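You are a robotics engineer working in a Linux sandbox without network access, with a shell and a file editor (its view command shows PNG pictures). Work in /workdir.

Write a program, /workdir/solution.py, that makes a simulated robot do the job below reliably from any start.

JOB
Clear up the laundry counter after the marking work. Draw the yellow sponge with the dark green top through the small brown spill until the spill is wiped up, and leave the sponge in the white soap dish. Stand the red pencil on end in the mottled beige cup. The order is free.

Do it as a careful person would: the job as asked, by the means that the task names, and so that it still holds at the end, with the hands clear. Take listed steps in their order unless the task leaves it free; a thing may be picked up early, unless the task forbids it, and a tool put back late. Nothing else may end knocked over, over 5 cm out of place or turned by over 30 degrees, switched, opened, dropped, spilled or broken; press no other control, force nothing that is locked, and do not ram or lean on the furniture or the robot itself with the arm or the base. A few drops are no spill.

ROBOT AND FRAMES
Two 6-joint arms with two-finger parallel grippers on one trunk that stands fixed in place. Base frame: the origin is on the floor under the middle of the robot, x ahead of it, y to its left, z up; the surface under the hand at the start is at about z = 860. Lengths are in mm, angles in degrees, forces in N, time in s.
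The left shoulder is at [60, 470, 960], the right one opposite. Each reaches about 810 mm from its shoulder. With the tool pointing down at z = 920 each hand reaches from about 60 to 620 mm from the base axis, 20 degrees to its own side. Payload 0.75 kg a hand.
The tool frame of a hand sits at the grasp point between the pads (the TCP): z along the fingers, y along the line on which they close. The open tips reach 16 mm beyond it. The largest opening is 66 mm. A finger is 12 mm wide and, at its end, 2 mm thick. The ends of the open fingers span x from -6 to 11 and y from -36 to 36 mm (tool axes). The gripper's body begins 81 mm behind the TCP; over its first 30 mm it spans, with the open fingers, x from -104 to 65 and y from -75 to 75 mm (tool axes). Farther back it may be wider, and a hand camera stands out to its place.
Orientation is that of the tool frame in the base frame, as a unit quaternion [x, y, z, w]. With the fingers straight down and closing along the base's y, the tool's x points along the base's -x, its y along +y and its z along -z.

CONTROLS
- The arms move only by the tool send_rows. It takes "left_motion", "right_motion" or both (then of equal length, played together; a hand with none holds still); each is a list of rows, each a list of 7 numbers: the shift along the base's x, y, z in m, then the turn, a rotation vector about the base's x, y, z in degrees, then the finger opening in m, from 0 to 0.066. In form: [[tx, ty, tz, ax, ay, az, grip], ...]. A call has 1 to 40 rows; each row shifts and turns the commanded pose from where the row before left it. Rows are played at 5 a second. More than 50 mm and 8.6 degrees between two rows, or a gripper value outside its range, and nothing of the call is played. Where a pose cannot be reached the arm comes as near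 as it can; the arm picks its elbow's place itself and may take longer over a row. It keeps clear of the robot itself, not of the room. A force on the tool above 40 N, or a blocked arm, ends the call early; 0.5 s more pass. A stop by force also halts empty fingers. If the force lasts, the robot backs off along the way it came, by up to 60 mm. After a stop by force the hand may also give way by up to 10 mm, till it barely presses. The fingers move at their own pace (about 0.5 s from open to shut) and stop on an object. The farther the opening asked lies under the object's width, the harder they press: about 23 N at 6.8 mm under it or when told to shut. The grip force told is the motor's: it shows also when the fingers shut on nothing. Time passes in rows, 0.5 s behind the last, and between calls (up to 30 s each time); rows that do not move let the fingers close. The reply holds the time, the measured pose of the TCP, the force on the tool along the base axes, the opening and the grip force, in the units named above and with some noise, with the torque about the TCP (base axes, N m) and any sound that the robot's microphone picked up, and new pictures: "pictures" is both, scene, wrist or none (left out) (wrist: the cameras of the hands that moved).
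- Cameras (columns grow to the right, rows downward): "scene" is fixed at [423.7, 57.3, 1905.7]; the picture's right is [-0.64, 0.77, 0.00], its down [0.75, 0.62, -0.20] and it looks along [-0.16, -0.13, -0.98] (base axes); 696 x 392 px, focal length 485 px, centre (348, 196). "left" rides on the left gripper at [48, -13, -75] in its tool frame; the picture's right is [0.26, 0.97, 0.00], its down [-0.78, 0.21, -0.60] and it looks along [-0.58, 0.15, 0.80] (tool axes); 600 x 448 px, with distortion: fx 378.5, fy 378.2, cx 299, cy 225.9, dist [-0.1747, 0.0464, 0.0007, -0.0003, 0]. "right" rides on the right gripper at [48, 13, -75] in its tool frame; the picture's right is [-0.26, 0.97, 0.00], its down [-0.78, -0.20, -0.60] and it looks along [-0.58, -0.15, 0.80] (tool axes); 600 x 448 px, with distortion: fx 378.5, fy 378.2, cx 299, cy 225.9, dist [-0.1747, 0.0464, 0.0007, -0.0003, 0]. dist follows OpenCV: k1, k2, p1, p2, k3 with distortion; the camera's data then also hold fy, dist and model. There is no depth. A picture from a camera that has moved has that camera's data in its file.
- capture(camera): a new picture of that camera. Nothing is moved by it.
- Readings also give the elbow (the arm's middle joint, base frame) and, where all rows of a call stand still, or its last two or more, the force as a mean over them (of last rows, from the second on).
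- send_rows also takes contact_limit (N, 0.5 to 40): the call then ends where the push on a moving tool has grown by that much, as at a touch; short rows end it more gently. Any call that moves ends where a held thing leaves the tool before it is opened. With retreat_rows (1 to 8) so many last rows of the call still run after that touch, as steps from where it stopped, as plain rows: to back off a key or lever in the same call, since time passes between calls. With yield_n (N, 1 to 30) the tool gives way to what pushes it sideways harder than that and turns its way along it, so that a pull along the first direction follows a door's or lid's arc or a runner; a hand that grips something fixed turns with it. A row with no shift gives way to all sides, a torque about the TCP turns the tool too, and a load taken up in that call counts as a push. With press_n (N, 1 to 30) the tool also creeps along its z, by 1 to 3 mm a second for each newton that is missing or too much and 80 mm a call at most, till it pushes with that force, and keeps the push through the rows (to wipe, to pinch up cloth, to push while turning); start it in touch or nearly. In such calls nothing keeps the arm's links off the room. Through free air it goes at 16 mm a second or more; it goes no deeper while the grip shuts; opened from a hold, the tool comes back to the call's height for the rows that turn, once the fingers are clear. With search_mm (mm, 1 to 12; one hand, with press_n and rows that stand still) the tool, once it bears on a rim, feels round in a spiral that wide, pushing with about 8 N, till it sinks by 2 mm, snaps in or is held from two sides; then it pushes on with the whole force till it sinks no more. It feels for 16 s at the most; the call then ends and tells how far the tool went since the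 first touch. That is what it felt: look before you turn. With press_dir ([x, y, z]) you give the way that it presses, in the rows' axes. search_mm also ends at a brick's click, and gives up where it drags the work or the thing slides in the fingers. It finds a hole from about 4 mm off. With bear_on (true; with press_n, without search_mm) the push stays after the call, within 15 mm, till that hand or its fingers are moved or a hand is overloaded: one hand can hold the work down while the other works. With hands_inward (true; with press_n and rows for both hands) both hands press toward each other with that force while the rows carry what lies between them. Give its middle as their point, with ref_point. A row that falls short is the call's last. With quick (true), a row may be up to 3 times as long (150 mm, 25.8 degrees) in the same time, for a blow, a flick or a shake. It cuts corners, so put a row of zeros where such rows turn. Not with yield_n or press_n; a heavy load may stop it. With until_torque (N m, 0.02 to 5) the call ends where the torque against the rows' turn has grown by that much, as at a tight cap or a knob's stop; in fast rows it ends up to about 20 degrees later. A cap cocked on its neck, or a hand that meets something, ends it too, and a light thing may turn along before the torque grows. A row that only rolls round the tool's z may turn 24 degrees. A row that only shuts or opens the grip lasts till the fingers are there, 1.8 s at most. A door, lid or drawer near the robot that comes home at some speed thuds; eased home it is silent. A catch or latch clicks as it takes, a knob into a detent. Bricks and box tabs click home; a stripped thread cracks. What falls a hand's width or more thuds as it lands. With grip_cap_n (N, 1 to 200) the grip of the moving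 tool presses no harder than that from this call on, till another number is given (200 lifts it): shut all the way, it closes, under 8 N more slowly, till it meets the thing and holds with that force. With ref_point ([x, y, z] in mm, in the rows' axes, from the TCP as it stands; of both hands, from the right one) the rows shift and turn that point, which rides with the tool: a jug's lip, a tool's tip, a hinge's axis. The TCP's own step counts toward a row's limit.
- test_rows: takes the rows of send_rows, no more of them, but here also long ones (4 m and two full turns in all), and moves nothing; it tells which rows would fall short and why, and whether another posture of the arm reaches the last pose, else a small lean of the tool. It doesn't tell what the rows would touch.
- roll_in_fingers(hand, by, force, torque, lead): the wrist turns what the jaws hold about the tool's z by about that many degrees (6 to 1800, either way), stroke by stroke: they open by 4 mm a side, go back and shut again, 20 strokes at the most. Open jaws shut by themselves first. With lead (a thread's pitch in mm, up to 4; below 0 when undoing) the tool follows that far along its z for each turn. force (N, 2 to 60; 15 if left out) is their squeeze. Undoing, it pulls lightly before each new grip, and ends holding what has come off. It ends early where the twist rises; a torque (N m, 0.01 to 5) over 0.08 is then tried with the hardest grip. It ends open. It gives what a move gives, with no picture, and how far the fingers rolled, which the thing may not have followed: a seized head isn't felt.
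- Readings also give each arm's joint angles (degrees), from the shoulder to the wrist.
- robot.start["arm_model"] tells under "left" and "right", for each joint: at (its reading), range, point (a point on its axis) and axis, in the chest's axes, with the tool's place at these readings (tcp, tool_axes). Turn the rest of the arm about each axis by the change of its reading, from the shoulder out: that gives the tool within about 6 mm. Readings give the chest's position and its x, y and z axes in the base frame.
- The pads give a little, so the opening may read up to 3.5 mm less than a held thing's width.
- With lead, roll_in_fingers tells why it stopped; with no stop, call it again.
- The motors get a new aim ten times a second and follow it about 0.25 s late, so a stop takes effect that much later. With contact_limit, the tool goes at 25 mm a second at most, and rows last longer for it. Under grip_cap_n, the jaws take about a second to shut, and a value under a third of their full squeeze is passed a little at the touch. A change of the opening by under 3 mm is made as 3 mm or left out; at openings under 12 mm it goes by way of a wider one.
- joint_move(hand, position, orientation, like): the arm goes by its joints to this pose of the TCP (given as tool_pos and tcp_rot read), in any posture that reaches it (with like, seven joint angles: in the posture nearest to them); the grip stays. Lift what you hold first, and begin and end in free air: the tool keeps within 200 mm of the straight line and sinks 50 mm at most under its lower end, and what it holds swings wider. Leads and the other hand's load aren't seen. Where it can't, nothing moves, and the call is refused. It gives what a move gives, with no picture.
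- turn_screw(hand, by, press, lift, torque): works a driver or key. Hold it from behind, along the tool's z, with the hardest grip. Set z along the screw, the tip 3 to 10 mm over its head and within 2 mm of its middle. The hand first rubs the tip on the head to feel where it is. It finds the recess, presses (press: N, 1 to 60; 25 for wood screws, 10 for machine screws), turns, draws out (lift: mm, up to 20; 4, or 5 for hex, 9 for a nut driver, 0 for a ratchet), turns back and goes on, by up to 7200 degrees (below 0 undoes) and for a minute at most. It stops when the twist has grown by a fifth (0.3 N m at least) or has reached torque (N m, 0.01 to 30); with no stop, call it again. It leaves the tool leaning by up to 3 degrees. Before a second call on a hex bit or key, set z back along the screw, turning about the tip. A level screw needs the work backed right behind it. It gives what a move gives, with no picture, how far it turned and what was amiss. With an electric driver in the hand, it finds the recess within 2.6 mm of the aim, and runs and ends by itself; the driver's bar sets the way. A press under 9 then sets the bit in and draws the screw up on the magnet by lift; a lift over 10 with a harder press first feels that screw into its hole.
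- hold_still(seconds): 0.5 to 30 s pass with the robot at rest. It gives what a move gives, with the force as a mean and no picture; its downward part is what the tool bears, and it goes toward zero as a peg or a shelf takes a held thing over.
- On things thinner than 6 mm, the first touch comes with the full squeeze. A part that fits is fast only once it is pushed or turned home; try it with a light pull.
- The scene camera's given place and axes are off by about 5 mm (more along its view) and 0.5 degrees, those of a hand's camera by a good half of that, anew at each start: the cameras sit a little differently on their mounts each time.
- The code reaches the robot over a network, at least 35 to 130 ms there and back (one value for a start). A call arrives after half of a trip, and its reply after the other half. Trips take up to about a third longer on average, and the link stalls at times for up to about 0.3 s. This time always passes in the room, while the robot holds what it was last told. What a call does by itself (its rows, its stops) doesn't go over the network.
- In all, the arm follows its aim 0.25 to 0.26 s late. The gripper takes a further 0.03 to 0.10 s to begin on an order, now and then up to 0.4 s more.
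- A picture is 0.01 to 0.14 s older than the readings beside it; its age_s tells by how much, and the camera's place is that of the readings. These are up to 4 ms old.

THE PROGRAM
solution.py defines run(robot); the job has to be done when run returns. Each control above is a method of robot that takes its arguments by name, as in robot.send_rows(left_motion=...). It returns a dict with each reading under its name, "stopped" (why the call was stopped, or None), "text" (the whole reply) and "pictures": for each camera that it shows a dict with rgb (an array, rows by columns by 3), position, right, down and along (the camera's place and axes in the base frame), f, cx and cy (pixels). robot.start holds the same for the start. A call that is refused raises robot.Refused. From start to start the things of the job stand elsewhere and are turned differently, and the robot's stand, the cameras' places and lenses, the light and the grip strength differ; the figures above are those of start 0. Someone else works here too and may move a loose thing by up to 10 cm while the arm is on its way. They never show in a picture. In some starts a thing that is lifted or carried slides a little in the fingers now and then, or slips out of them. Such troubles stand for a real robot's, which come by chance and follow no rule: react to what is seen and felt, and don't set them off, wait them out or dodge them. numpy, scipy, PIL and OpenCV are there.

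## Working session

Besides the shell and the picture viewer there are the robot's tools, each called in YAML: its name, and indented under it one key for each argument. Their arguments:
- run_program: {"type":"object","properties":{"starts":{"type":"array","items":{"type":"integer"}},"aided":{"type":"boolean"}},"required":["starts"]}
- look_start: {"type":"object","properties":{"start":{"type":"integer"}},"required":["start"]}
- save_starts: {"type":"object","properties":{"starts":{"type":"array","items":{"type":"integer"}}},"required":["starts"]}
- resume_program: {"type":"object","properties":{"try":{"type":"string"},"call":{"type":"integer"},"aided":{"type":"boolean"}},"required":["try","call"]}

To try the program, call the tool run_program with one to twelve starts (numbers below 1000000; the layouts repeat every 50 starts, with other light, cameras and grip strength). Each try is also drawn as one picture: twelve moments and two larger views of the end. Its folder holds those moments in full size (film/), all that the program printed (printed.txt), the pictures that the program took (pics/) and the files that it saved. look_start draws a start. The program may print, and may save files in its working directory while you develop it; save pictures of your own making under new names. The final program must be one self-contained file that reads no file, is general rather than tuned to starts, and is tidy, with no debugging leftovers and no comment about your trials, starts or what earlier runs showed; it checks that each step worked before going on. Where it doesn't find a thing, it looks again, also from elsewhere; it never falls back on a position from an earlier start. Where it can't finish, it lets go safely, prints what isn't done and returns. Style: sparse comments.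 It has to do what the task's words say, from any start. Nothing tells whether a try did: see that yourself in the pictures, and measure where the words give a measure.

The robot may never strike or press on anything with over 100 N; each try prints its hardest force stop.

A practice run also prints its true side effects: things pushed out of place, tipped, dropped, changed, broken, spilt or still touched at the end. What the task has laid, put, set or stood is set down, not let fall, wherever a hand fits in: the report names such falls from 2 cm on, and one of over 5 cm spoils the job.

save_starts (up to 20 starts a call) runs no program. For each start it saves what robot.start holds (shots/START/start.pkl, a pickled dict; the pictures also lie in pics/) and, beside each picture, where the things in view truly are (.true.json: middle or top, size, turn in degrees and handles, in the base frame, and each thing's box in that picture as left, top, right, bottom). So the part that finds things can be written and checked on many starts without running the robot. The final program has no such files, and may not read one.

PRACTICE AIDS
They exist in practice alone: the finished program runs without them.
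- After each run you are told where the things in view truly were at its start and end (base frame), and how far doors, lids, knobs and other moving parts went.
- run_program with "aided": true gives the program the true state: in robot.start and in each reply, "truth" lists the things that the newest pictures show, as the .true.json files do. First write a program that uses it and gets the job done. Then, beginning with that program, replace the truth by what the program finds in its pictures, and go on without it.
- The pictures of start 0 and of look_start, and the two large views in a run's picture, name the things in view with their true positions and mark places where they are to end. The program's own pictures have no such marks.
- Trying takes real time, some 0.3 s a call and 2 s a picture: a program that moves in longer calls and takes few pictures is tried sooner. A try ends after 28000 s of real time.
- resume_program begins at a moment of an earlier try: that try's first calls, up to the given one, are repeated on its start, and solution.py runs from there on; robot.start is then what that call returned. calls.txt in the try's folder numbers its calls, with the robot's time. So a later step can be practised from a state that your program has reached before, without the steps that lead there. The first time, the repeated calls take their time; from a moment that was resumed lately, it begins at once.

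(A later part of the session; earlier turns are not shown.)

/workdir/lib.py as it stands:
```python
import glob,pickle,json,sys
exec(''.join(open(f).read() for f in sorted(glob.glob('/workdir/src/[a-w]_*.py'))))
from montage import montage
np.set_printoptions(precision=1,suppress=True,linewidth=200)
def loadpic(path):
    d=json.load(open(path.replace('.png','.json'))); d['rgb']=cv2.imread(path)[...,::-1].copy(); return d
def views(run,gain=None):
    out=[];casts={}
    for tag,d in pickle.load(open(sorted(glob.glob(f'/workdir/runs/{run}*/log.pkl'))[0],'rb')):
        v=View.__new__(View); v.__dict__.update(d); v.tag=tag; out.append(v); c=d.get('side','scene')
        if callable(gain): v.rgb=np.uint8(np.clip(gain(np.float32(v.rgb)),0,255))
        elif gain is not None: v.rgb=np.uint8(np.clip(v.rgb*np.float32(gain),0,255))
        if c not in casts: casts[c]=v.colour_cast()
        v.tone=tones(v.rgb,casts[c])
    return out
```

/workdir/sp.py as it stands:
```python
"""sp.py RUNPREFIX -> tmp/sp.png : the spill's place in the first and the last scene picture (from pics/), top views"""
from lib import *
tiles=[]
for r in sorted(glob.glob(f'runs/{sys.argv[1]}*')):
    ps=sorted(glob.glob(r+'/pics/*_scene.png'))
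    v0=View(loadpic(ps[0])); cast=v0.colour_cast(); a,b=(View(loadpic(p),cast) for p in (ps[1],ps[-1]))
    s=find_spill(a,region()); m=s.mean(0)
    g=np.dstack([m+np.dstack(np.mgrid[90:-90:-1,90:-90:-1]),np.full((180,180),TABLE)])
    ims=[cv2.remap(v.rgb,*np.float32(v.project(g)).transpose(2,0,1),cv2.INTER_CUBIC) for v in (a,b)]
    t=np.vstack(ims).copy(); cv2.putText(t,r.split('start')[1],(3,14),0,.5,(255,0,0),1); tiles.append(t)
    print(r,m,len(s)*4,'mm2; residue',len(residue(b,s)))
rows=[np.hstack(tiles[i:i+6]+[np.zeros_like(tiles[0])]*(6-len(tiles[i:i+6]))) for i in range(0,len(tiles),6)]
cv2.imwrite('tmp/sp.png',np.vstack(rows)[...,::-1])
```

```bash
cd /workdir && cat src/e_fit.py
```

```text
SPONGE_EDGES, DISH_EDGES = [(0, 7.0, 0)], [(0, 1.4, -0.75), (0.2, 15.3, 0.4)]


def box_rim(shape, spacing=3.0):
    """Points round a rounded rectangle, and their outward normals."""
    points, normals = [], []
    inner = np.array(shape[:2]) - shape[2]
    for k, corner in enumerate(([1, 1], [-1, 1], [-1, -1], [1, -1])):
        for angle in np.arange(90 * k + 15, 90 * k + 90, 30):
            normals.append(toward(angle)[:2])
            points.append(inner * corner + shape[2] * normals[-1])
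        normal, along = toward(90 * k + 90)[:2], toward(90 * k + 180)[:2]
        for step in np.arange(spacing / 2, 2 * inner[k % 2], spacing):
            normals.append(normal)
            points.append(inner * corner + shape[2] * normal + step * along)
    return np.array(points), np.array(normals)


def outline_of(thing, shape, heights, out=0.0):
    points, normals = box_rim(shape, 10)
    rim = thing.xy + (points + out * normals) @ turn([0, 0, thing.yaw])[:2, :2].T
    return np.vstack([np.c_[rim, np.full(len(rim), z)] for z in heights])


class Sighting(Thing):
    """A box's top as fitted in a hand's picture."""

    def __init__(self, centre, rot, score=1.0):
        super().__init__(centre, heading(rot[:, 0]), score)
        self.centre, self.rot = centre, rot
        self.tilt = turn_of(rot @ turn([0, 0, -self.yaw]))


class BoxFit:
    """Fits a box's top; the sides that face the camera by more than a slope show edges at (slope, depth, inset)."""

    def __init__(self, view, guess, shape, top, edges):
        self.view, self.middle, self.yaw = view, at(guess.xy, top), guess.yaw
        self.across = toward(heading(self.middle - view.pos) + 90)
        points, normals = box_rim(shape)
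        facing = ((guess.local(view.pos) - points) * normals).sum(1) / abs(view.pos[2] - top)
        points, normals = (np.c_[flat, np.zeros(len(flat))] for flat in (points, normals))
        parts = [(facing <= 0, 0.0, 0.0)] + [(facing > slope, depth, inset) for slope, depth, inset in edges]
        rows = [(points[part] - inset * normals[part] - depth * UP, normals[part], np.cross(normals[part], UP))
                for part, depth, inset in parts]
        upright = (facing <= 0) & ((np.roll(facing, 1) > 0) | (np.roll(facing, -1) > 0))
        rows += [(points[upright] - depth * UP, normals[upright], 0 * normals[upright] + UP)
                 for depth in np.arange(1.5, edges[0][1] - 1, 0.7)]
        self.points, self.normals, self.tangents = map(np.vstack, zip(*rows))
        self.far = np.arange(len(self.points)) < (facing <= 0).sum()

    def pose(self, x):
        tilt = x[3] * self.across + x[4] * np.cross(self.across, UP)
        return self.middle + x[:3], turn(tilt) @ turn([0, 0, self.yaw + x[5]])

    def outline(self, x):
        centre, rot = self.pose(x)
        points = np.array([self.points, self.points + self.normals / 2, self.points + self.tangents / 2])
        uv, out, along = self.view.project(centre + points @ rot.T)
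        across = (along - uv)[:, ::-1] * [1, -1]
        return uv, uv + across * np.sign((across * (out - uv)).sum(1, keepdims=True) + 1e-9)

    def fit(self, start, tilts, score, reaches, used=True):
        stages = [(score, reach) for reach in reaches]
        return fit_outline(self.outline, start, [30, 30, 15, *tilts, 10], stages, self.view.free, used)

    def result(self, x, share, support):
        return Sighting(*self.pose(x), share) if share > 0.7 and support > 20 else None


def largest_patch(mask):
    labels = ndimage.label(mask)[0]
    return np.argwhere(labels == 1 + np.argmax(np.bincount(labels.ravel(), minlength=2)[1:]))[:, ::-1]


def rough_place(view, score, guess, shape, top):
    return best_box(view, score, top, shape, (-99, -2), (4, 12), region(guess.xy, 60))


def fit_sponge(view, guess, top=SPONGE_TOP, tilt=4.0):
    def fit(score):
        box = BoxFit(view, rough_place(view, score, guess, SPONGE, top), SPONGE, top, SPONGE_EDGES)
        return box.result(*box.fit(np.zeros(6), [tilt, tilt], score, (40, 30, 20, 12, 6, 3, 3)))

    return fit(greenish(view.tone)) or fit(deep_green(view.tone))


def fit_dish(view, guess):
    """The near wall may look white or mirror the wood, so its rim and foot are sought together."""
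    pale, blue, fits = grey(view.tone), view.tone[..., 2] - view.tone[..., 1], []
    for place in (rough_place(view, pale, guess, DISH, DISH_TOP), guess):
        box = BoxFit(view, place, DISH, DISH_TOP, DISH_EDGES)
        rough = box.fit(np.zeros(6), [1, 2], pale, (30, 20, 12, 6), box.far)[0]
        for tilt in np.arange(-7, 7.1, 1.4):
            x = box.fit(np.r_[rough[:3], tilt, rough[4:]], [0.05, 2], pale, (12, 5), box.far)[0]
            fits.append((box, *box.fit(x, [4, 4], blue, (6, 4, 3))))
    return BoxFit.result(*max(fits, key=lambda fit: fit[3] * fit[2]))


def seen_from(view, centre, rot):
    """The view with its camera placed as it stands to a thing's own axes."""
    moved = copy.copy(view)
    moved.rot, moved.pos = rot.T @ view.rot, (view.pos - centre) @ rot
    return moved


def silhouette(view, body, shape, centre, rot):
    """The filled outline of the largest patch of body at a box's expected place."""
    near, filled = np.zeros_like(body), np.zeros_like(body)
    around = outline_of(Thing((0, 0)), np.add(shape, 25), [0.0])
    cv2.fillConvexPoly(near, cv2.convexHull(np.int32(view.project(centre + around @ rot.T))), 1.0)
    patch = largest_patch(ndimage.binary_opening(body * near * view.free > 0.5, iterations=3))
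    return cv2.fillConvexPoly(filled, cv2.convexHull(np.int32(patch)), 1.0) if len(patch) else filled


def fit_close(view, shape, edges, body, score, centre, rot):
    """A box near a given pose that fills much of the picture."""
    filled = silhouette(view, body, shape, centre, rot)
    for stages in ([(filled, reach) for reach in (70, 50, 30, 15)], [(score, reach) for reach in (10, 6, 4, 3)]):
        box = BoxFit(seen_from(view, centre, rot), Thing((0, 0)), shape, 0.0, edges)
        x, share, support = fit_outline(box.outline, np.zeros(6), (10, 10, 6, 4, 4, 5), stages, view.free)
        shift, spin = box.pose(x)
        centre, rot = centre + rot @ shift, rot @ spin
    return Sighting(centre, rot, share) if share > 0.5 and support > 10 else None


def close_sponge(view, centre, rot):
    def fit(score):
        return fit_close(view, SPONGE, SPONGE_EDGES, score, score, centre, rot)

    return fit(greenish(view.tone)) or fit(deep_green(view.tone))


def close_dish(view, centre, rot):
    return fit_close(view, DISH, DISH_EDGES, grey(view.tone), view.tone[..., 2] - view.tone[..., 1], centre, rot)


def fit_held(view, centre, rot):
    """The sponge in the fingers, which dent the middle of its sides."""
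    score, local = greenish(view.tone), seen_from(view, centre, rot)
    if local.pos[2] < 22:
        return None
    filled = silhouette(view, score, SPONGE, centre, rot)
    box = BoxFit(local, Thing((0, 0)), SPONGE, 0.0, [(0, 6.0, 0)])
    stages = [(filled, reach) for reach in (70, 50, 30, 15)] + [(score, 14), (score, 8)]
    x, share, support = fit_outline(box.outline, np.zeros(6), (4, 0.6, 2, 2, 0.6, 1), stages, view.free,
                                    np.abs(box.points[:, 0]) > 27)
    shift, spin = box.pose(x)
    return Sighting(centre + rot @ shift, rot @ spin, share) if share > 0.6 and support > 10 else None


def pushed_up(before, after, centre, rot):
    """How far the held sponge's edge rose in the fingers between two views, and on which side, in its own axes."""
    view, now = seen_from(before, centre, rot), greenish(after.tone)
    uv = np.argwhere(before.free[::7, ::7] > 0)[:, ::-1] * 7
    spots = view.hit(uv, 0.0)
    near = box_distance(spots[:, :2], SPONGE) < 18
    spots, was = spots[near], greenish(before.tone)[uv[near, 1], uv[near, 0]]

    def misfit(move):
        uv = view.project(spots @ turn([move[1], -move[0], 0]).T + move[2] * UP)[None]
        return np.average(np.abs(sample(now, uv) - was), weights=sample(after.free, uv) + 1e-6)

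    *tilt, rise = min(itertools.product(range(-9, 10), range(-9, 10), range(7)), key=misfit)
    return rise + np.radians(np.abs(tilt)) @ SPONGE[:2], at(tilt, 0) / max(1, np.hypot(*tilt))


def stays_behind(view, centre, rot):
    """Whether the green keeps within the outline of a sponge that lies at a given pose."""
    bounds = centre + outline_of(Thing((0, 0)), np.add(SPONGE, 10), (-10.0, 8.0)) @ rot.T
    inside = cv2.fillConvexPoly(np.zeros_like(view.free), cv2.convexHull(np.int32(view.project(bounds))), 1.0)

    def beyond(score):
        uv = largest_patch(ndimage.binary_opening(score * view.free > 0.5, iterations=3))
        return (1 - inside[uv[:, 1], uv[:, 0]]).sum() / inside.size

    return beyond(greenish(view.tone)) < 0.025 or beyond(deep_green(view.tone)) < 0.004


def rim_share(view, place):
    """How much of the dish's rim is seen round a place."""
    bands = [outline_of(place, DISH, [DISH_TOP], out) for out in range(-8, 7, 2)]
    return (sample(white(view.tone), view.project(np.array(bands))).max(0) > 0.4).mean()


def change_about(dish, before, now):
    """The area round the dish, in square mm, that has turned from white to wood or from wood to white."""
    def found(view, score):
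        return sample(np.float32(score), view.project(np.dstack([GRID, np.full(GRID.shape[:2], DISH_TOP)]))) > 0.5

    distance, clear = box_distance(dish.local(GRID), DISH), cv2.erode(now.free, np.ones((15, 15)))
    gone = found(before, white(before.tone)) & found(now, wooden(now.tone)) & (distance < 20)
    pale = grey(now.tone) * ramp(now.tone[..., 2] + 1.2 * clear, -0.4, -0.1)
    come = found(before, cv2.erode(wooden(before.tone), np.ones((5, 5)))) & found(now, pale) & (distance < 120)
    return CELL ** 2 * ndimage.binary_opening(gone | come, np.ones((4, 4))).sum()


def paint_pixels(view, near):
    """The pixels of the largest red patch among those for which near holds."""
    mask = red(view.tone) * view.free > 0.5
    uv = np.argwhere(mask)[:, ::-1]
    if len(uv):
        mask[uv[:, 1], uv[:, 0]] = near(uv)
    return largest_patch(ndimage.binary_closing(mask, iterations=2))


def long_axis(points, way):
    """Both ends of a strip of points; the second lies toward way."""
    middle, axis = points.mean(0), np.linalg.eigh(np.cov(points.T))[1][:, -1]
    axis *= 1 if axis @ way > 0 else -1
    return middle + np.percentile((points - middle) @ axis, [0.5, 99.5])[:, None] * axis


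def fit_pencil(view, guess, yaw):
    """The pencil from close by, where only the end that points toward yaw need be seen."""
    def laid(uv):
        return view.hit(uv, TABLE + PENCIL_RADIUS)[:, :2]

    uv = paint_pixels(view, lambda uv: box_distance(guess.local(laid(uv)), (PAINT_HALF + 25, 22.0, 0.0)) < 0)
    if len(uv) < 600:
        return None
    start, end = long_axis(laid(uv), toward(yaw)[:2])
    return Thing(end - (PAINT_HALF + 2) * toward(heading(end - start))[:2], heading(end - start))


def cup_edges():
    """Edges of the cup seen from -x and above, about the middle of its rim, and the way to their darker side."""
    round_, sides = np.c_[ring(1.0, 36), np.zeros(36)], np.array([[0, 1.0, 0], [0, -1.0, 0]])
    far, near = round_[round_[:, 0] > -0.1], round_[round_[:, 0] < -0.2]
    parts = [(CUP_RADIUS * far, far), (CUP_INSIDE * round_, -round_),
             ((CUP_RADIUS - 1.5) * near + (TABLE - CUP_TOP) * UP, near)]
    parts += [((CUP_RADIUS - 0.01 * depth) * sides - depth * UP, sides) for depth in range(6, 88, 5)]
    return [np.vstack(column) for column in zip(*parts)]


def fit_cup(view, guess):
    """The cup from the side: it is bluer than the wood and the shadows, and its rim is the brightest part."""
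    points, darker = cup_edges()
    middle = at(guess.xy, CUP_TOP)

    def outline(x):
        rot = turn([x[3], x[4], 0]) @ turn([0, 0, heading(middle + x[:3] - view.pos)])
        return [view.project(middle + x[:3] + (points + out * darker) @ rot.T) for out in (0.0, 0.5)]

    blue = view.tone[..., 2] - view.tone[..., 1]
    slope = np.dstack(np.gradient(cv2.GaussianBlur(blue, (0, 0), 1.6))[::-1])
    slope = np.float32(slope * (view.free / (0.02 + np.linalg.norm(slope, axis=2)))[..., None])
    uv, outside = outline(np.zeros(5))
    normals = (outside - uv) / np.linalg.norm(outside - uv, axis=1, keepdims=True)
    distance, starts = np.linalg.norm((middle - view.pos)[:2]), []
    frames = np.array([turn([0, 0, heading(middle - view.pos) + np.degrees(aside / distance)])
                       for aside in range(-120, 121, 2)])
    for farther in range(-112, 113, 16):
        places = np.array([(distance + farther, 0, CUP_TOP + higher - view.pos[2]) for higher in range(-36, 37, 2)])
        outlines = (view.project(view.pos + (places[:, None] + points) @ frame.T) for frame in frames)
        votes = np.array([-(sample(slope, edge) * normals).sum(2).mean(1) for edge in outlines])
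        frame, place = np.unravel_index(np.argmax(votes), votes.shape)
        starts.append((votes.max(), view.pos + frames[frame] @ places[place] - middle))
    stages = [(blue, reach) for reach in (7, 5, 4, 3)]
    fits = [fit_outline(outline, np.r_[start, 0, 0], [30, 30, 30, 3, 3], stages, view.free)
            for vote, start in sorted(starts, key=first)[-6:] if vote > 0.25]
    x, share, _ = max(fits, key=lambda fit: fit[2], default=(np.zeros(5), 0, 0))
    return Sighting(middle + x[:3], turn([x[3], x[4], 0]), share) if share > 0.45 else None


def pencil_rays(view):
    """Rays to the upper and the lower end of the red that shows over the cup, in a view seen from the cup; or None."""
    ahead = toward(heading(-view.pos))

    def beside_cup(uv):
        rays = view.rays(uv)
        return view.pos - rays * (view.pos @ ahead) / np.maximum(rays @ ahead, 0.1)[:, None]

    uv = paint_pixels(view, lambda uv: np.linalg.norm(beside_cup(uv) - 50 * UP, axis=1) < 150)
    if len(uv) < 40:
        return None
    rays = long_axis(beside_cup(uv), -UP) - view.pos
    return rays / np.linalg.norm(rays, axis=1, keepdims=True)


def hanging_pencil(views):
    """The pencil's lower end, and the way it points, from two views seen from the cup; or None."""
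    rays = [pencil_rays(view) for view in views]
    if any(pair is None for pair in rays):
        return None
    across = [np.eye(3) - np.outer(low, low) for _, low in rays]
    end = np.linalg.solve(sum(across), sum(a @ view.pos for a, view in zip(across, views)))
    way = np.cross(*(np.cross(*pair) for pair in rays))
    way *= -np.sign(way[2]) / np.linalg.norm(way)
    if np.linalg.norm(across[0] @ (end - views[0].pos)) > 6:
        return None
    return end + (PENCIL_HALF - PAINT_HALF) * way, way


def pencil_in_cup(view, cup):
    """Whether the red goes out of sight behind the near half of the cup's rim."""
    view = seen_from(view, cup.centre, cup.rot)
    rays = pencil_rays(view)
    if rays is None:
        return False
    spot = view.pos - rays[1] * view.pos[2] / rays[1][2]
    return np.linalg.norm(spot) < CUP_RADIUS + 12 and spot @ toward(heading(view.pos)) > -8
```

run_program:
  starts: [40,41,42,43,44,45,46,47,48,49]

```text
start 40: the program ran to its end; ended at 214 s after 115 calls; force stops 0; side effects: none; picture: runs/053_start40/film.png
truly, at the start (base frame, mm): sponge middle [363.0, -121.0, 876.0]; soap dish middle [507.0, -113.0, 868.0], turned 103.0 degrees; eye pencil middle [380.0, 252.0, 864.0], turned 167.0 degrees; brush cup middle [540.0, 138.0, 905.0], turned -76.0 degrees; ultrasonic cleaner start button middle [521.0, 320.0, 909.0], slid to -0.0 (shut 0.0, open 4.0)
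truly, at the end (base frame, mm): sponge middle [505.0, -114.0, 880.0]; soap dish middle [507.0, -113.0, 868.0], turned 103.0 degrees; eye pencil middle [521.0, 131.0, 930.0], turned -87.0 degrees; brush cup middle [540.0, 138.0, 905.0], turned -76.0 degrees; mixing cup middle [420.0, 600.0, 903.0], turned -90.0 degrees; green wiping cloth middle [412.0, -422.0, 863.0], its own corners [[313.0, -318.0, 863.0], [307.0, -516.0, 863.0], [506.0, -522.0, 864.0], [512.0, -325.0, 865.0]], 100% lying open; ultrasonic cleaner start button middle [521.0, 320.0, 909.0], slid to -0.0 (shut 0.0, open 4.0); towel warmer door middle [577.0, -661.0, 1059.0], turned to 0.0 degrees (shut 0.0, open 110.0); ultrasonic cleaner lid middle [608.0, 360.0, 984.0], turned to -0.0 degrees (shut 0.0, open 105.0)
truly, parts that move: ultrasonic cleaner start button slides from 0 (shut) to 4 (open) mm: -0 at the start, -0 to -0 on the way, -0 at the end; ultrasonic cleaner lid turns from 0 (shut) to 105 (open) degrees: -0 at the start, -0 to -0 on the way, -0 at the end; towel warmer door turns from 0 (shut) to 110 (open) degrees: 0 at the start, 0 to 0 on the way, 0 at the end; hand vacuum power button slides from 0 (shut) to 2 (open) mm: -0 at the start, -0 to -0 on the way, -0 at the end; battery charger spring contact slides from 0 (shut) to 4 (open) mm: -0 at the start, -0 to -0 on the way, -0 at the end; cleaning cupboard right door turns from 0 (shut) to 100 (open) degrees: 0 at the start, 0 to 0 on the way, 0 at the end; laundry chest top drawer slides from 0 (shut) to 420 (open) mm: 0 at the start, 0 to 0 on the way, 0 at the end
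Done: wiping up the spill.
Done: leaving the sponge in the soap dish.
Done: standing the pencil in the cup.

start 41: the program ran to its end; ended at 198 s after 107 calls; force stops 0; side effects: none; picture: runs/053_start41/film.png
truly, at the start (base frame, mm): sponge middle [388.0, -15.0, 876.0]; soap dish middle [487.0, -255.0, 868.0], turned 178.0 degrees; eye pencil middle [461.0, 133.0, 864.0], turned -56.0 degrees; brush cup middle [415.0, 231.0, 905.0], turned 83.0 degrees; ultrasonic cleaner start button middle [571.0, 320.0, 909.0], slid to -0.0 (shut 0.0, open 4.0)
truly, at the end (base frame, mm): sponge middle [489.0, -255.0, 880.0]; soap dish middle [487.0, -255.0, 868.0], turned 178.0 degrees; eye pencil middle [412.0, 230.0, 933.0], turned 15.0 degrees; brush cup middle [415.0, 231.0, 905.0], turned 83.0 degrees; mixing cup middle [470.0, 600.0, 903.0], turned -90.0 degrees; green wiping cloth middle [462.0, -422.0, 863.0], its own corners [[363.0, -318.0, 863.0], [357.0, -516.0, 863.0], [556.0, -522.0, 864.0], [562.0, -325.0, 865.0]], 100% lying open; ultrasonic cleaner start button middle [571.0, 320.0, 909.0], slid to -0.0 (shut 0.0, open 4.0)
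truly, parts that move: ultrasonic cleaner start button slides from 0 (shut) to 4 (open) mm: -0 at the start, -0 to -0 on the way, -0 at the end; ultrasonic cleaner lid turns from 0 (shut) to 105 (open) degrees: -0 at the start, -0 to -0 on the way, -0 at the end; towel warmer door turns from 0 (shut) to 110 (open) degrees: 0 at the start, 0 to 0 on the way, 0 at the end; battery charger spring contact slides from 0 (shut) to 4 (open) mm: -0 at the start, -0 to -0 on the way, -0 at the end; cleaning cupboard right door turns from 0 (shut) to 100 (open) degrees: 0 at the start, 0 to 0 on the way, 0 at the end; hand vacuum power button slides from 0 (shut) to 2 (open) mm: -0 at the start, -0 to -0 on the way, -0 at the end
Done: wiping up the spill.
Done: leaving the sponge in the soap dish.
Done: standing the pencil in the cup.

start 42: the program ran to its end; ended at 420 s after 229 calls; force stops 0; side effects: none; picture: runs/053_start42/film.png
truly, at the start (base frame, mm): sponge middle [358.0, -49.0, 876.0]; soap dish middle [404.0, -282.0, 868.0], turned -176.0 degrees; eye pencil middle [460.0, 97.0, 864.0], turned -89.0 degrees; brush cup middle [506.0, 162.0, 905.0], turned -24.0 degrees; ultrasonic cleaner start button middle [521.0, 270.0, 909.0], slid to -0.0 (shut 0.0, open 4.0); ultrasonic cleaner lid middle [608.0, 310.0, 984.0], turned to -0.0 degrees (shut 0.0, open 105.0)
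truly, at the end (base frame, mm): sponge middle [402.0, -283.0, 880.0]; soap dish middle [404.0, -282.0, 868.0], turned -176.0 degrees; eye pencil middle [455.0, 159.0, 933.0], turned 79.0 degrees; brush cup middle [456.0, 156.0, 905.0], turned -23.0 degrees; mixing cup middle [420.0, 550.0, 903.0], turned -90.0 degrees; green wiping cloth middle [412.0, -472.0, 863.0], its own corners [[313.0, -368.0, 863.0], [307.0, -566.0, 863.0], [506.0, -572.0, 864.0], [512.0, -375.0, 865.0]], 100% lying open; ultrasonic cleaner start button middle [521.0, 270.0, 909.0], slid to -0.0 (shut 0.0, open 4.0); towel warmer door middle [577.0, -711.0, 1059.0], turned to 0.0 degrees (shut 0.0, open 110.0); ultrasonic cleaner lid middle [608.0, 310.0, 984.0], turned to -0.0 degrees (shut 0.0, open 105.0)
truly, parts that move: ultrasonic cleaner start button slides from 0 (shut) to 4 (open) mm: -0 at the start, -0 to -0 on the way, -0 at the end; ultrasonic cleaner lid turns from 0 (shut) to 105 (open) degrees: -0 at the start, -0 to -0 on the way, -0 at the end; towel warmer door turns from 0 (shut) to 110 (open) degrees: 0 at the start, 0 to 0 on the way, 0 at the end; battery charger spring contact slides from 0 (shut) to 4 (open) mm: -0 at the start, -0 to -0 on the way, -0 at the end; hand vacuum power button slides from 0 (shut) to 2 (open) mm: -0 at the start, -0 to -0 on the way, -0 at the end; travel wash tube flip top turns from 0 (shut) to 150 (open) degrees: -0 at the start, -0 to -0 on the way, -0 at the end; sensor soap dispenser switch turns from -11 (shut) to 11 (open) degrees: -11 at the start, -11 to -11 on the way, -11 at the end; glass cleaner spray trigger turns from 0 (shut) to 24 (open) degrees: -0 at the start, -0 to -0 on the way, -0 at the end
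Trouble: the sponge left the fingers.
Trouble: the sponge left the fingers.
Trouble: the sponge is nowhere to be seen.
Trouble: the cup is not where it was.
Done: wiping up the spill.
Done: leaving the sponge in the soap dish.
Done: standing the pencil in the cup.

start 43: the program ran to its end; ended at 267 s after 138 calls; force stops 0; side effects: none; picture: runs/053_start43/film.png
truly, at the start (base frame, mm): sponge middle [410.0, -151.0, 876.0]; soap dish middle [657.0, -144.0, 868.0], turned 177.0 degrees; eye pencil middle [418.0, 115.0, 864.0], turned -100.0 degrees; brush cup middle [485.0, 244.0, 905.0], turned -6.0 degrees; ultrasonic cleaner start button middle [571.0, 320.0, 909.0], slid to -0.0 (shut 0.0, open 4.0)
truly, at the end (base frame, mm): sponge middle [699.0, -78.0, 885.0]; soap dish middle [704.0, -79.0, 868.0], turned 178.0 degrees; eye pencil middle [491.0, 240.0, 923.0], turned 124.0 degrees; brush cup middle [485.0, 244.0, 905.0], turned -6.0 degrees; green wiping cloth middle [462.0, -422.0, 863.0], its own corners [[363.0, -318.0, 863.0], [357.0, -516.0, 863.0], [556.0, -522.0, 864.0], [562.0, -325.0, 865.0]], 100% lying open; ultrasonic cleaner start button middle [571.0, 320.0, 909.0], slid to -0.0 (shut 0.0, open 4.0)
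truly, parts that move: ultrasonic cleaner start button slides from 0 (shut) to 4 (open) mm: -0 at the start, -0 to -0 on the way, -0 at the end; ultrasonic cleaner lid turns from 0 (shut) to 105 (open) degrees: -0 at the start, -0 to -0 on the way, -0 at the end; towel warmer door turns from 0 (shut) to 110 (open) degrees: 0 at the start, 0 to 0 on the way, 0 at the end; hand vacuum power button slides from 0 (shut) to 2 (open) mm: -0 at the start, -0 to -0 on the way, -0 at the end; cleaning cupboard right door turns from 0 (shut) to 100 (open) degrees: 0 at the start, 0 to 0 on the way, 0 at the end; battery charger spring contact slides from 0 (shut) to 4 (open) mm: -0 at the start, -0 to -0 on the way, -0 at the end
Trouble: the dish is not where it was.
Trouble: the dish is not where it was.
Done: wiping up the spill.
Done: leaving the sponge in the soap dish.
Done: standing the pencil in the cup.

start 44: the program ran to its end; ended at 245 s after 127 calls; force stops 0; side effects: none; picture: runs/053_start44/film.png
truly, at the start (base frame, mm): sponge middle [575.0, -144.0, 876.0]; soap dish middle [413.0, -226.0, 868.0], turned 159.0 degrees; eye pencil middle [317.0, 30.0, 864.0], turned -37.0 degrees; brush cup middle [429.0, 305.0, 905.0], turned -26.0 degrees; ultrasonic cleaner start button middle [521.0, 270.0, 909.0], slid to -0.0 (shut 0.0, open 4.0); green wiping cloth middle [412.0, -472.0, 863.0], its own corners [[313.0, -368.0, 863.0], [307.0, -566.0, 863.0], [506.0, -572.0, 864.0], [512.0, -375.0, 865.0]], 100% lying open; ultrasonic cleaner lid middle [608.0, 310.0, 984.0], turned to -0.0 degrees (shut 0.0, open 105.0)
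truly, at the end (base frame, mm): sponge middle [367.0, -138.0, 880.0]; soap dish middle [368.0, -140.0, 868.0], turned 159.0 degrees; eye pencil middle [422.0, 306.0, 922.0], turned -105.0 degrees; brush cup middle [429.0, 305.0, 905.0], turned -26.0 degrees; mixing cup middle [420.0, 550.0, 903.0], turned -90.0 degrees; green wiping cloth middle [412.0, -472.0, 863.0], its own corners [[313.0, -368.0, 863.0], [307.0, -566.0, 863.0], [506.0, -572.0, 864.0], [512.0, -375.0, 865.0]], 100% lying open; ultrasonic cleaner start button middle [521.0, 270.0, 909.0], slid to -0.0 (shut 0.0, open 4.0); ultrasonic cleaner lid middle [608.0, 310.0, 984.0], turned to -0.0 degrees (shut 0.0, open 105.0); towel warmer door middle [577.0, -711.0, 1059.0], turned to 0.0 degrees (shut 0.0, open 110.0)
truly, parts that move: ultrasonic cleaner start button slides from 0 (shut) to 4 (open) mm: -0 at the start, -0 to -0 on the way, -0 at the end; ultrasonic cleaner lid turns from 0 (shut) to 105 (open) degrees: -0 at the start, -0 to -0 on the way, -0 at the end; towel warmer door turns from 0 (shut) to 110 (open) degrees: 0 at the start, 0 to 0 on the way, 0 at the end; hand vacuum power button slides from 0 (shut) to 2 (open) mm: -0 at the start, -0 to -0 on the way, -0 at the end; battery charger spring contact slides from 0 (shut) to 4 (open) mm: -0 at the start, -0 to -0 on the way, -0 at the end; sensor soap dispenser switch turns from -11 (shut) to 11 (open) degrees: -11 at the start, -11 to -11 on the way, -11 at the end; glass cleaner spray trigger turns from 0 (shut) to 24 (open) degrees: -0 at the start, -0 to -0 on the way, -0 at the end
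Trouble: the dish is not where it was.
Done: wiping up the spill.
Done: leaving the sponge in the soap dish.
Done: standing the pencil in the cup.

start 45: the program ran to its end; ended at 213 s after 114 calls; force stops 0; side effects: none; picture: runs/053_start45/film.png
truly, at the start (base frame, mm): sponge middle [549.0, -127.0, 876.0]; soap dish middle [582.0, -275.0, 868.0], turned -72.0 degrees; eye pencil middle [365.0, 34.0, 864.0], turned -173.0 degrees; brush cup middle [409.0, 299.0, 905.0], turned -171.0 degrees; towel warmer door middle [577.0, -661.0, 1059.0], turned to 0.0 degrees (shut 0.0, open 110.0); green wiping cloth middle [412.0, -422.0, 863.0], its own corners [[313.0, -318.0, 863.0], [307.0, -516.0, 863.0], [506.0, -522.0, 864.0], [512.0, -325.0, 865.0]], 100% lying open; ultrasonic cleaner start button middle [521.0, 320.0, 909.0], slid to -0.0 (shut 0.0, open 4.0); towel warmer switch middle [578.0, -810.0, 894.0], turned to -7.0 degrees (shut -7.0, open 7.0); ultrasonic cleaner lid middle [608.0, 360.0, 984.0], turned to -0.0 degrees (shut 0.0, open 105.0)
truly, at the end (base frame, mm): sponge middle [580.0, -275.0, 880.0]; soap dish middle [582.0, -275.0, 868.0], turned -72.0 degrees; eye pencil middle [412.0, 292.0, 923.0], turned -145.0 degrees; brush cup middle [409.0, 299.0, 905.0], turned -171.0 degrees; green wiping cloth middle [412.0, -422.0, 863.0], its own corners [[313.0, -318.0, 863.0], [307.0, -516.0, 863.0], [506.0, -522.0, 864.0], [512.0, -325.0, 865.0]], 100% lying open; mixing cup middle [420.0, 600.0, 903.0], turned -90.0 degrees; ultrasonic cleaner start button middle [521.0, 320.0, 909.0], slid to -0.0 (shut 0.0, open 4.0); towel warmer door middle [577.0, -661.0, 1059.0], turned to 0.0 degrees (shut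 0.0, open 110.0); ultrasonic cleaner lid middle [608.0, 360.0, 984.0], turned to -0.0 degrees (shut 0.0, open 105.0)
truly, parts that move: towel warmer door turns from 0 (shut) to 110 (open) degrees: 0 at the start, 0 to 0 on the way, 0 at the end; ultrasonic cleaner start button slides from 0 (shut) to 4 (open) mm: -0 at the start, -0 to -0 on the way, -0 at the end; towel warmer switch turns from -7 (shut) to 7 (open) degrees: -7 at the start, -7 to -7 on the way, -7 at the end; ultrasonic cleaner lid turns from 0 (shut) to 105 (open) degrees: -0 at the start, -0 to -0 on the way, -0 at the end; battery charger spring contact slides from 0 (shut) to 4 (open) mm: -0 at the start, -0 to -0 on the way, -0 at the end; hand vacuum power button slides from 0 (shut) to 2 (open) mm: -0 at the start, -0 to -0 on the way, -0 at the end; sensor soap dispenser switch turns from -11 (shut) to 11 (open) degrees: -11 at the start, -11 to -11 on the way, -11 at the end
Done: wiping up the spill.
Done: leaving the sponge in the soap dish.
Done: standing the pencil in the cup.

start 46: the program ran to its end; ended at 664 s after 237 calls; force stops 0; side effects: ultrasonic was pushed out of place; bath sponge was laid on the spill, not wiped over it; picture: runs/053_start46/film.png
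truly, at the start (base frame, mm): sponge middle [366.0, -31.0, 876.0]; soap dish middle [482.0, -63.0, 868.0], turned -89.0 degrees; eye pencil middle [408.0, 286.0, 864.0], turned -25.0 degrees; brush cup middle [507.0, 234.0, 905.0], turned 114.0 degrees; towel warmer door middle [577.0, -611.0, 1059.0], turned to 0.0 degrees (shut 0.0, open 110.0); green wiping cloth middle [412.0, -372.0, 863.0], its own corners [[313.0, -268.0, 863.0], [307.0, -466.0, 863.0], [506.0, -472.0, 864.0], [512.0, -275.0, 865.0]], 100% lying open; ultrasonic cleaner start button middle [521.0, 370.0, 909.0], slid to -0.0 (shut 0.0, open 4.0); ultrasonic cleaner lid middle [608.0, 410.0, 984.0], turned to -0.0 degrees (shut 0.0, open 105.0); ultrasonic cleaner middle [592.0, 410.0, 920.0], turned -90.0 degrees
truly, at the end (base frame, mm): sponge middle [366.0, -31.0, 876.0]; soap dish middle [482.0, -63.0, 868.0], turned -89.0 degrees; eye pencil middle [420.0, 301.0, 864.0], turned -32.0 degrees; brush cup middle [507.0, 234.0, 905.0], turned 114.0 degrees; green wiping cloth middle [412.0, -372.0, 863.0], its own corners [[313.0, -268.0, 863.0], [307.0, -466.0, 863.0], [506.0, -472.0, 864.0], [512.0, -275.0, 865.0]], 100% lying open; mixing cup middle [420.0, 650.0, 903.0], turned -90.0 degrees; towel warmer door middle [577.0, -611.0, 1059.0], turned to 0.0 degrees (shut 0.0, open 110.0); ultrasonic cleaner lid middle [625.0, 322.0, 984.0], turned to -0.0 degrees (shut 0.0, open 105.0)
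truly, parts that move: towel warmer door turns from 0 (shut) to 110 (open) degrees: 0 at the start, 0 to 0 on the way, 0 at the end; ultrasonic cleaner start button slides from 0 (shut) to 4 (open) mm: -0 at the start, -0 to -0 on the way, -0 at the end; ultrasonic cleaner lid turns from 0 (shut) to 105 (open) degrees: -0 at the start, -0 to -0 on the way, -0 at the end; battery charger spring contact slides from 0 (shut) to 4 (open) mm: -0 at the start, -0 to -0 on the way, -0 at the end; laundry chest top drawer slides from 0 (shut) to 420 (open) mm: 0 at the start, 0 to 0 on the way, 0 at the end; rinse aid flip top turns from 0 (shut) to 150 (open) degrees: -0 at the start, -0 to -0 on the way, -0 at the end; sensor soap dispenser switch turns from -11 (shut) to 11 (open) degrees: -11 at the start, -11 to -11 on the way, -11 at the end; glass cleaner spray trigger turns from 0 (shut) to 24 (open) degrees: -0 at the start, -0 to -0 on the way, -0 at the end
Trouble: the sponge is not where it was.
Trouble: the sponge is not where it was.
Trouble: the sponge is not where it was.
Trouble: the sponge is not where it was.
Trouble: the sponge is not where it was.
Trouble: the sponge is not where it was.
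Trouble: the dish is not where it was.
Trouble: the dish is not where it was.
Trouble: the dish is not where it was.
Trouble: the dish is not where it was.
Trouble: the dish is not where it was.
Trouble: the dish is not where it was.
Trouble: the pencil could not be lined up with the cup.
Trouble: a pose is out of reach.
Trouble: a pose is out of reach.
Trouble: a pose is out of reach.
Trouble: a pose is out of reach.
Trouble: a pose is out of reach.
Not done: wiping up the spill.
Not done: leaving the sponge in the soap dish.
Not done: standing the pencil in the cup.

start 47: the program ran to its end; ended at 228 s after 121 calls; force stops 0; side effects: none; picture: runs/053_start47/film.png
truly, at the start (base frame, mm): sponge middle [320.0, -144.0, 876.0]; soap dish middle [380.0, -282.0, 868.0], turned -30.0 degrees; eye pencil middle [342.0, -48.0, 864.0], turned -91.0 degrees; brush cup middle [383.0, 173.0, 905.0], turned 2.0 degrees; ultrasonic cleaner start button middle [521.0, 270.0, 909.0], slid to -0.0 (shut 0.0, open 4.0); green wiping cloth middle [412.0, -472.0, 863.0], its own corners [[313.0, -368.0, 863.0], [307.0, -566.0, 863.0], [506.0, -572.0, 864.0], [512.0, -375.0, 865.0]], 100% lying open; ultrasonic cleaner lid middle [608.0, 310.0, 984.0], turned to -0.0 degrees (shut 0.0, open 105.0); battery charger middle [650.0, 50.0, 875.0], turned -90.0 degrees
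truly, at the end (base frame, mm): sponge middle [380.0, -282.0, 880.0]; soap dish middle [380.0, -282.0, 868.0], turned -30.0 degrees; eye pencil middle [376.0, 171.0, 933.0], turned -8.0 degrees; brush cup middle [383.0, 173.0, 905.0], turned 2.0 degrees; mixing cup middle [420.0, 550.0, 903.0], turned -90.0 degrees; green wiping cloth middle [412.0, -472.0, 863.0], its own corners [[313.0, -368.0, 863.0], [307.0, -566.0, 863.0], [506.0, -572.0, 864.0], [512.0, -375.0, 865.0]], 100% lying open; towel warmer door middle [577.0, -711.0, 1059.0], turned to 0.0 degrees (shut 0.0, open 110.0)
truly, parts that move: ultrasonic cleaner start button slides from 0 (shut) to 4 (open) mm: -0 at the start, -0 to -0 on the way, -0 at the end; ultrasonic cleaner lid turns from 0 (shut) to 105 (open) degrees: -0 at the start, -0 to -0 on the way, -0 at the end; towel warmer door turns from 0 (shut) to 110 (open) degrees: 0 at the start, 0 to 0 on the way, 0 at the end; battery charger spring contact slides from 0 (shut) to 4 (open) mm: -0 at the start, -0 to -0 on the way, -0 at the end; mending chest top drawer slides from 0 (shut) to 420 (open) mm: 0 at the start, 0 to 0 on the way, 0 at the end; hand vacuum power button slides from 0 (shut) to 2 (open) mm: -0 at the start, -0 to -0 on the way, -0 at the end
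Trouble: the sponge left the fingers.
Done: wiping up the spill.
Done: leaving the sponge in the soap dish.
Done: standing the pencil in the cup.

start 48: the program ran to its end; ended at 204 s after 108 calls; force stops 0; side effects: none; picture: runs/053_start48/film.png
truly, at the start (base frame, mm): sponge middle [343.0, -74.0, 876.0]; soap dish middle [592.0, -181.0, 868.0], turned -120.0 degrees; eye pencil middle [505.0, 102.0, 864.0], turned 176.0 degrees; brush cup middle [396.0, 287.0, 905.0], turned 111.0 degrees; ultrasonic cleaner start button middle [521.0, 270.0, 909.0], slid to -0.0 (shut 0.0, open 4.0); ultrasonic cleaner lid middle [608.0, 310.0, 984.0], turned to -0.0 degrees (shut 0.0, open 105.0)
truly, at the end (base frame, mm): sponge middle [593.0, -182.0, 880.0]; soap dish middle [592.0, -181.0, 868.0], turned -120.0 degrees; eye pencil middle [398.0, 280.0, 923.0], turned 168.0 degrees; brush cup middle [396.0, 287.0, 905.0], turned 111.0 degrees; mixing cup middle [420.0, 550.0, 903.0], turned -90.0 degrees; green wiping cloth middle [412.0, -472.0, 863.0], its own corners [[313.0, -368.0, 863.0], [307.0, -566.0, 863.0], [506.0, -572.0, 864.0], [512.0, -375.0, 865.0]], 100% lying open; ultrasonic cleaner start button middle [521.0, 270.0, 909.0], slid to -0.0 (shut 0.0, open 4.0); towel warmer door middle [577.0, -711.0, 1059.0], turned to 0.0 degrees (shut 0.0, open 110.0); ultrasonic cleaner lid middle [608.0, 310.0, 984.0], turned to -0.0 degrees (shut 0.0, open 105.0)
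truly, parts that move: ultrasonic cleaner start button slides from 0 (shut) to 4 (open) mm: -0 at the start, -0 to -0 on the way, -0 at the end; ultrasonic cleaner lid turns from 0 (shut) to 105 (open) degrees: -0 at the start, -0 to -0 on the way, -0 at the end; towel warmer door turns from 0 (shut) to 110 (open) degrees: 0 at the start, 0 to 0 on the way, 0 at the end; hand vacuum power button slides from 0 (shut) to 2 (open) mm: -0 at the start, -0 to -0 on the way, -0 at the end; battery charger spring contact slides from 0 (shut) to 4 (open) mm: -0 at the start, -0 to -0 on the way, -0 at the end; laundry chest top drawer slides from 0 (shut) to 420 (open) mm: 0 at the start, 0 to 0 on the way, 0 at the end; sensor soap dispenser switch turns from -11 (shut) to 11 (open) degrees: -11 at the start, -11 to -11 on the way, -11 at the end
Done: wiping up the spill.
Done: leaving the sponge in the soap dish.
Done: standing the pencil in the cup.

start 49: the program ran to its end; ended at 270 s after 137 calls; force stops 0; side effects: none; picture: runs/053_start49/film.png
truly, at the start (base frame, mm): sponge middle [315.0, -8.0, 876.0]; soap dish middle [601.0, -215.0, 868.0], turned -32.0 degrees; eye pencil middle [506.0, 228.0, 864.0], turned 114.0 degrees; brush cup middle [402.0, 399.0, 905.0], turned 41.0 degrees; ultrasonic cleaner start button middle [521.0, 370.0, 909.0], slid to -0.0 (shut 0.0, open 4.0); ultrasonic cleaner lid middle [608.0, 410.0, 984.0], turned to -0.0 degrees (shut 0.0, open 105.0); green wiping cloth middle [412.0, -372.0, 863.0], its own corners [[313.0, -268.0, 863.0], [307.0, -466.0, 863.0], [506.0, -472.0, 864.0], [512.0, -275.0, 865.0]], 100% lying open; ultrasonic cleaner middle [592.0, 410.0, 920.0], turned -90.0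 degrees
truly, at the end (base frame, mm): sponge middle [599.0, -215.0, 880.0]; soap dish middle [601.0, -215.0, 868.0], turned -32.0 degrees; eye pencil middle [406.0, 392.0, 923.0], turned -164.0 degrees; brush cup middle [402.0, 399.0, 905.0], turned 41.0 degrees; green wiping cloth middle [412.0, -372.0, 863.0], its own corners [[313.0, -268.0, 863.0], [307.0, -466.0, 863.0], [506.0, -472.0, 864.0], [512.0, -275.0, 865.0]], 100% lying open; ultrasonic cleaner start button middle [521.0, 370.0, 909.0], slid to -0.0 (shut 0.0, open 4.0); towel warmer door middle [577.0, -611.0, 1059.0], turned to 0.0 degrees (shut 0.0, open 110.0); ultrasonic cleaner lid middle [608.0, 410.0, 984.0], turned to -0.0 degrees (shut 0.0, open 105.0); ultrasonic cleaner middle [592.0, 410.0, 920.0], turned -90.0 degrees
truly, parts that move: ultrasonic cleaner start button slides from 0 (shut) to 4 (open) mm: -0 at the start, -0 to -0 on the way, -0 at the end; ultrasonic cleaner lid turns from 0 (shut) to 105 (open) degrees: -0 at the start, -0 to -0 on the way, -0 at the end; towel warmer door turns from 0 (shut) to 110 (open) degrees: 0 at the start, 0 to 0 on the way, 0 at the end; battery charger spring contact slides from 0 (shut) to 4 (open) mm: -0 at the start, -0 to -0 on the way, -0 at the end; cleaning cupboard right door turns from 0 (shut) to 100 (open) degrees: 0 at the start, 0 to 0 on the way, 0 at the end; hand vacuum power button slides from 0 (shut) to 2 (open) mm: -0 at the start, -0 to -0 on the way, -0 at the end; glass cleaner spray trigger turns from 0 (shut) to 24 (open) degrees: -0 at the start, -0 to -0 on the way, -0 at the end; sensor soap dispenser switch turns from -11 (shut) to 11 (open) degrees: -11 at the start, -11 to -11 on the way, -11 at the end
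Trouble: the dish is not where it was.
Done: wiping up the spill.
Done: leaving the sponge in the soap dish.
Done: standing the pencil in the cup.
```

```bash
cd /workdir
ls runs/053_start46/pics | head -60; python sp.py 053
```

```text
000_left.json
000_left.png
000_right.json
000_right.png
000_scene.json
000_scene.png
001_left.json
001_left.png
003_left.json
003_left.png
005_left.json
005_left.png
007_right.json
007_right.png
009_right.json
009_right.png
011_right.json
011_right.png
012_scene.json
012_scene.png
013_scene.json
013_scene.png
016_right.json
016_right.png
023_scene.json
023_scene.png
026_right.json
026_right.png
033_scene.json
033_scene.png
036_right.json
036_right.png
043_scene.json
043_scene.png
046_right.json
046_right.png
053_scene.json
053_scene.png
056_right.json
056_right.png
062_scene.json
062_scene.png
065_right.json
065_right.png
071_scene.json
071_scene.png
074_scene.json
074_scene.png
075_scene.json
075_scene.png
078_right.json
078_right.png
084_scene.json
084_scene.png
087_right.json
087_right.png
093_scene.json
093_scene.png
095_right.json
095_right.png
runs/053_start40 [471.7  25.4] 2140 mm2; residue 0
runs/053_start41 [540.1  19.2] 2432 mm2; residue 0
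runs/053_start42 [480.5 -31. ] 2476 mm2; residue 0
runs/053_start43 [533.3  23.2] 2276 mm2; residue 0
runs/053_start44 [478.9 -29.7] 2396 mm2; residue 0
runs/053_start45 [486.2  19.1] 2280 mm2; residue 0
runs/053_start46 [490.  58.] 2168 mm2; residue 542
runs/053_start47 [484.9 -34.2] 2216 mm2; residue 0
runs/053_start48 [481.2 -23.1] 2244 mm2; residue 0
runs/053_start49 [483.6  75.3] 2288 mm2; residue 0
```

View /workdir/runs/053_start46/film.png

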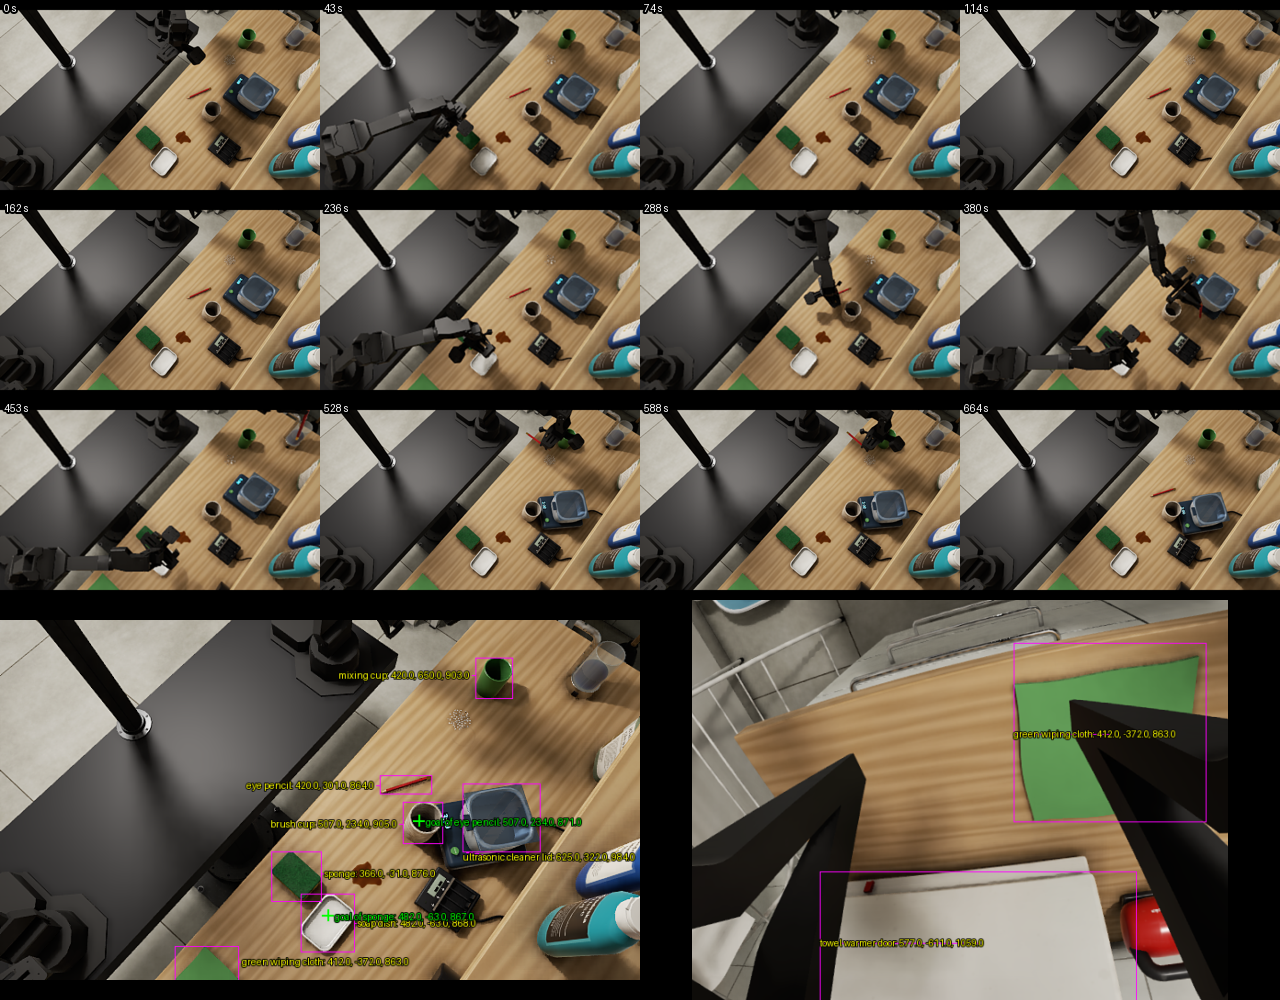

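```bash
cd /workdir && python - <<'EOF'
import cv2,numpy as np
fs=['000_right','007_right','009_right','011_right','016_right','078_right']
ims=[cv2.imread(f'runs/053_start46/pics/{f}.png') for f in fs]
out=np.vstack([np.hstack(ims[:3]),np.hstack(ims[3:])])
cv2.imwrite('tmp/m.png',cv2.resize(out,None,fx=.8,fy=.8,interpolation=cv2.INTER_AREA))
EOF
cat runs/053_start46/pics/016_right.json; head -24 runs/053_start46/calls.txt
```

```text
{"position": [249.2, -28.3, 1029.2], "right": [0.2562, 0.9661, 0.0319], "down": [0.6391, -0.194, 0.7443], "along": [0.7253, -0.1703, -0.6671], "f": 378.5, "cx": 299.0, "cy": 225.9, "fy": 378.2, "dist": [-0.1747, 0.0464, 0.0007, -0.0003, 0], "model": "radial", "age_s": 0.086}1 0.8 s send_rows
2 2.5 s send_rows
3 3.3 s send_rows
4 5.0 s send_rows
5 5.8 s send_rows
6 6.8 s send_rows
7 7.7 s send_rows
8 8.5 s send_rows
9 9.9 s send_rows
10 10.7 s send_rows
11 10.9 s capture
12 14.8 s capture
13 23.2 s send_rows
14 24.0 s send_rows
15 26.6 s send_rows
16 28.2 s send_rows
17 29.2 s send_rows
18 34.3 s send_rows
19 34.4 s capture
20 43.1 s send_rows
21 43.9 s send_rows
22 46.5 s send_rows
23 48.1 s send_rows
24 49.2 s send_rows
```

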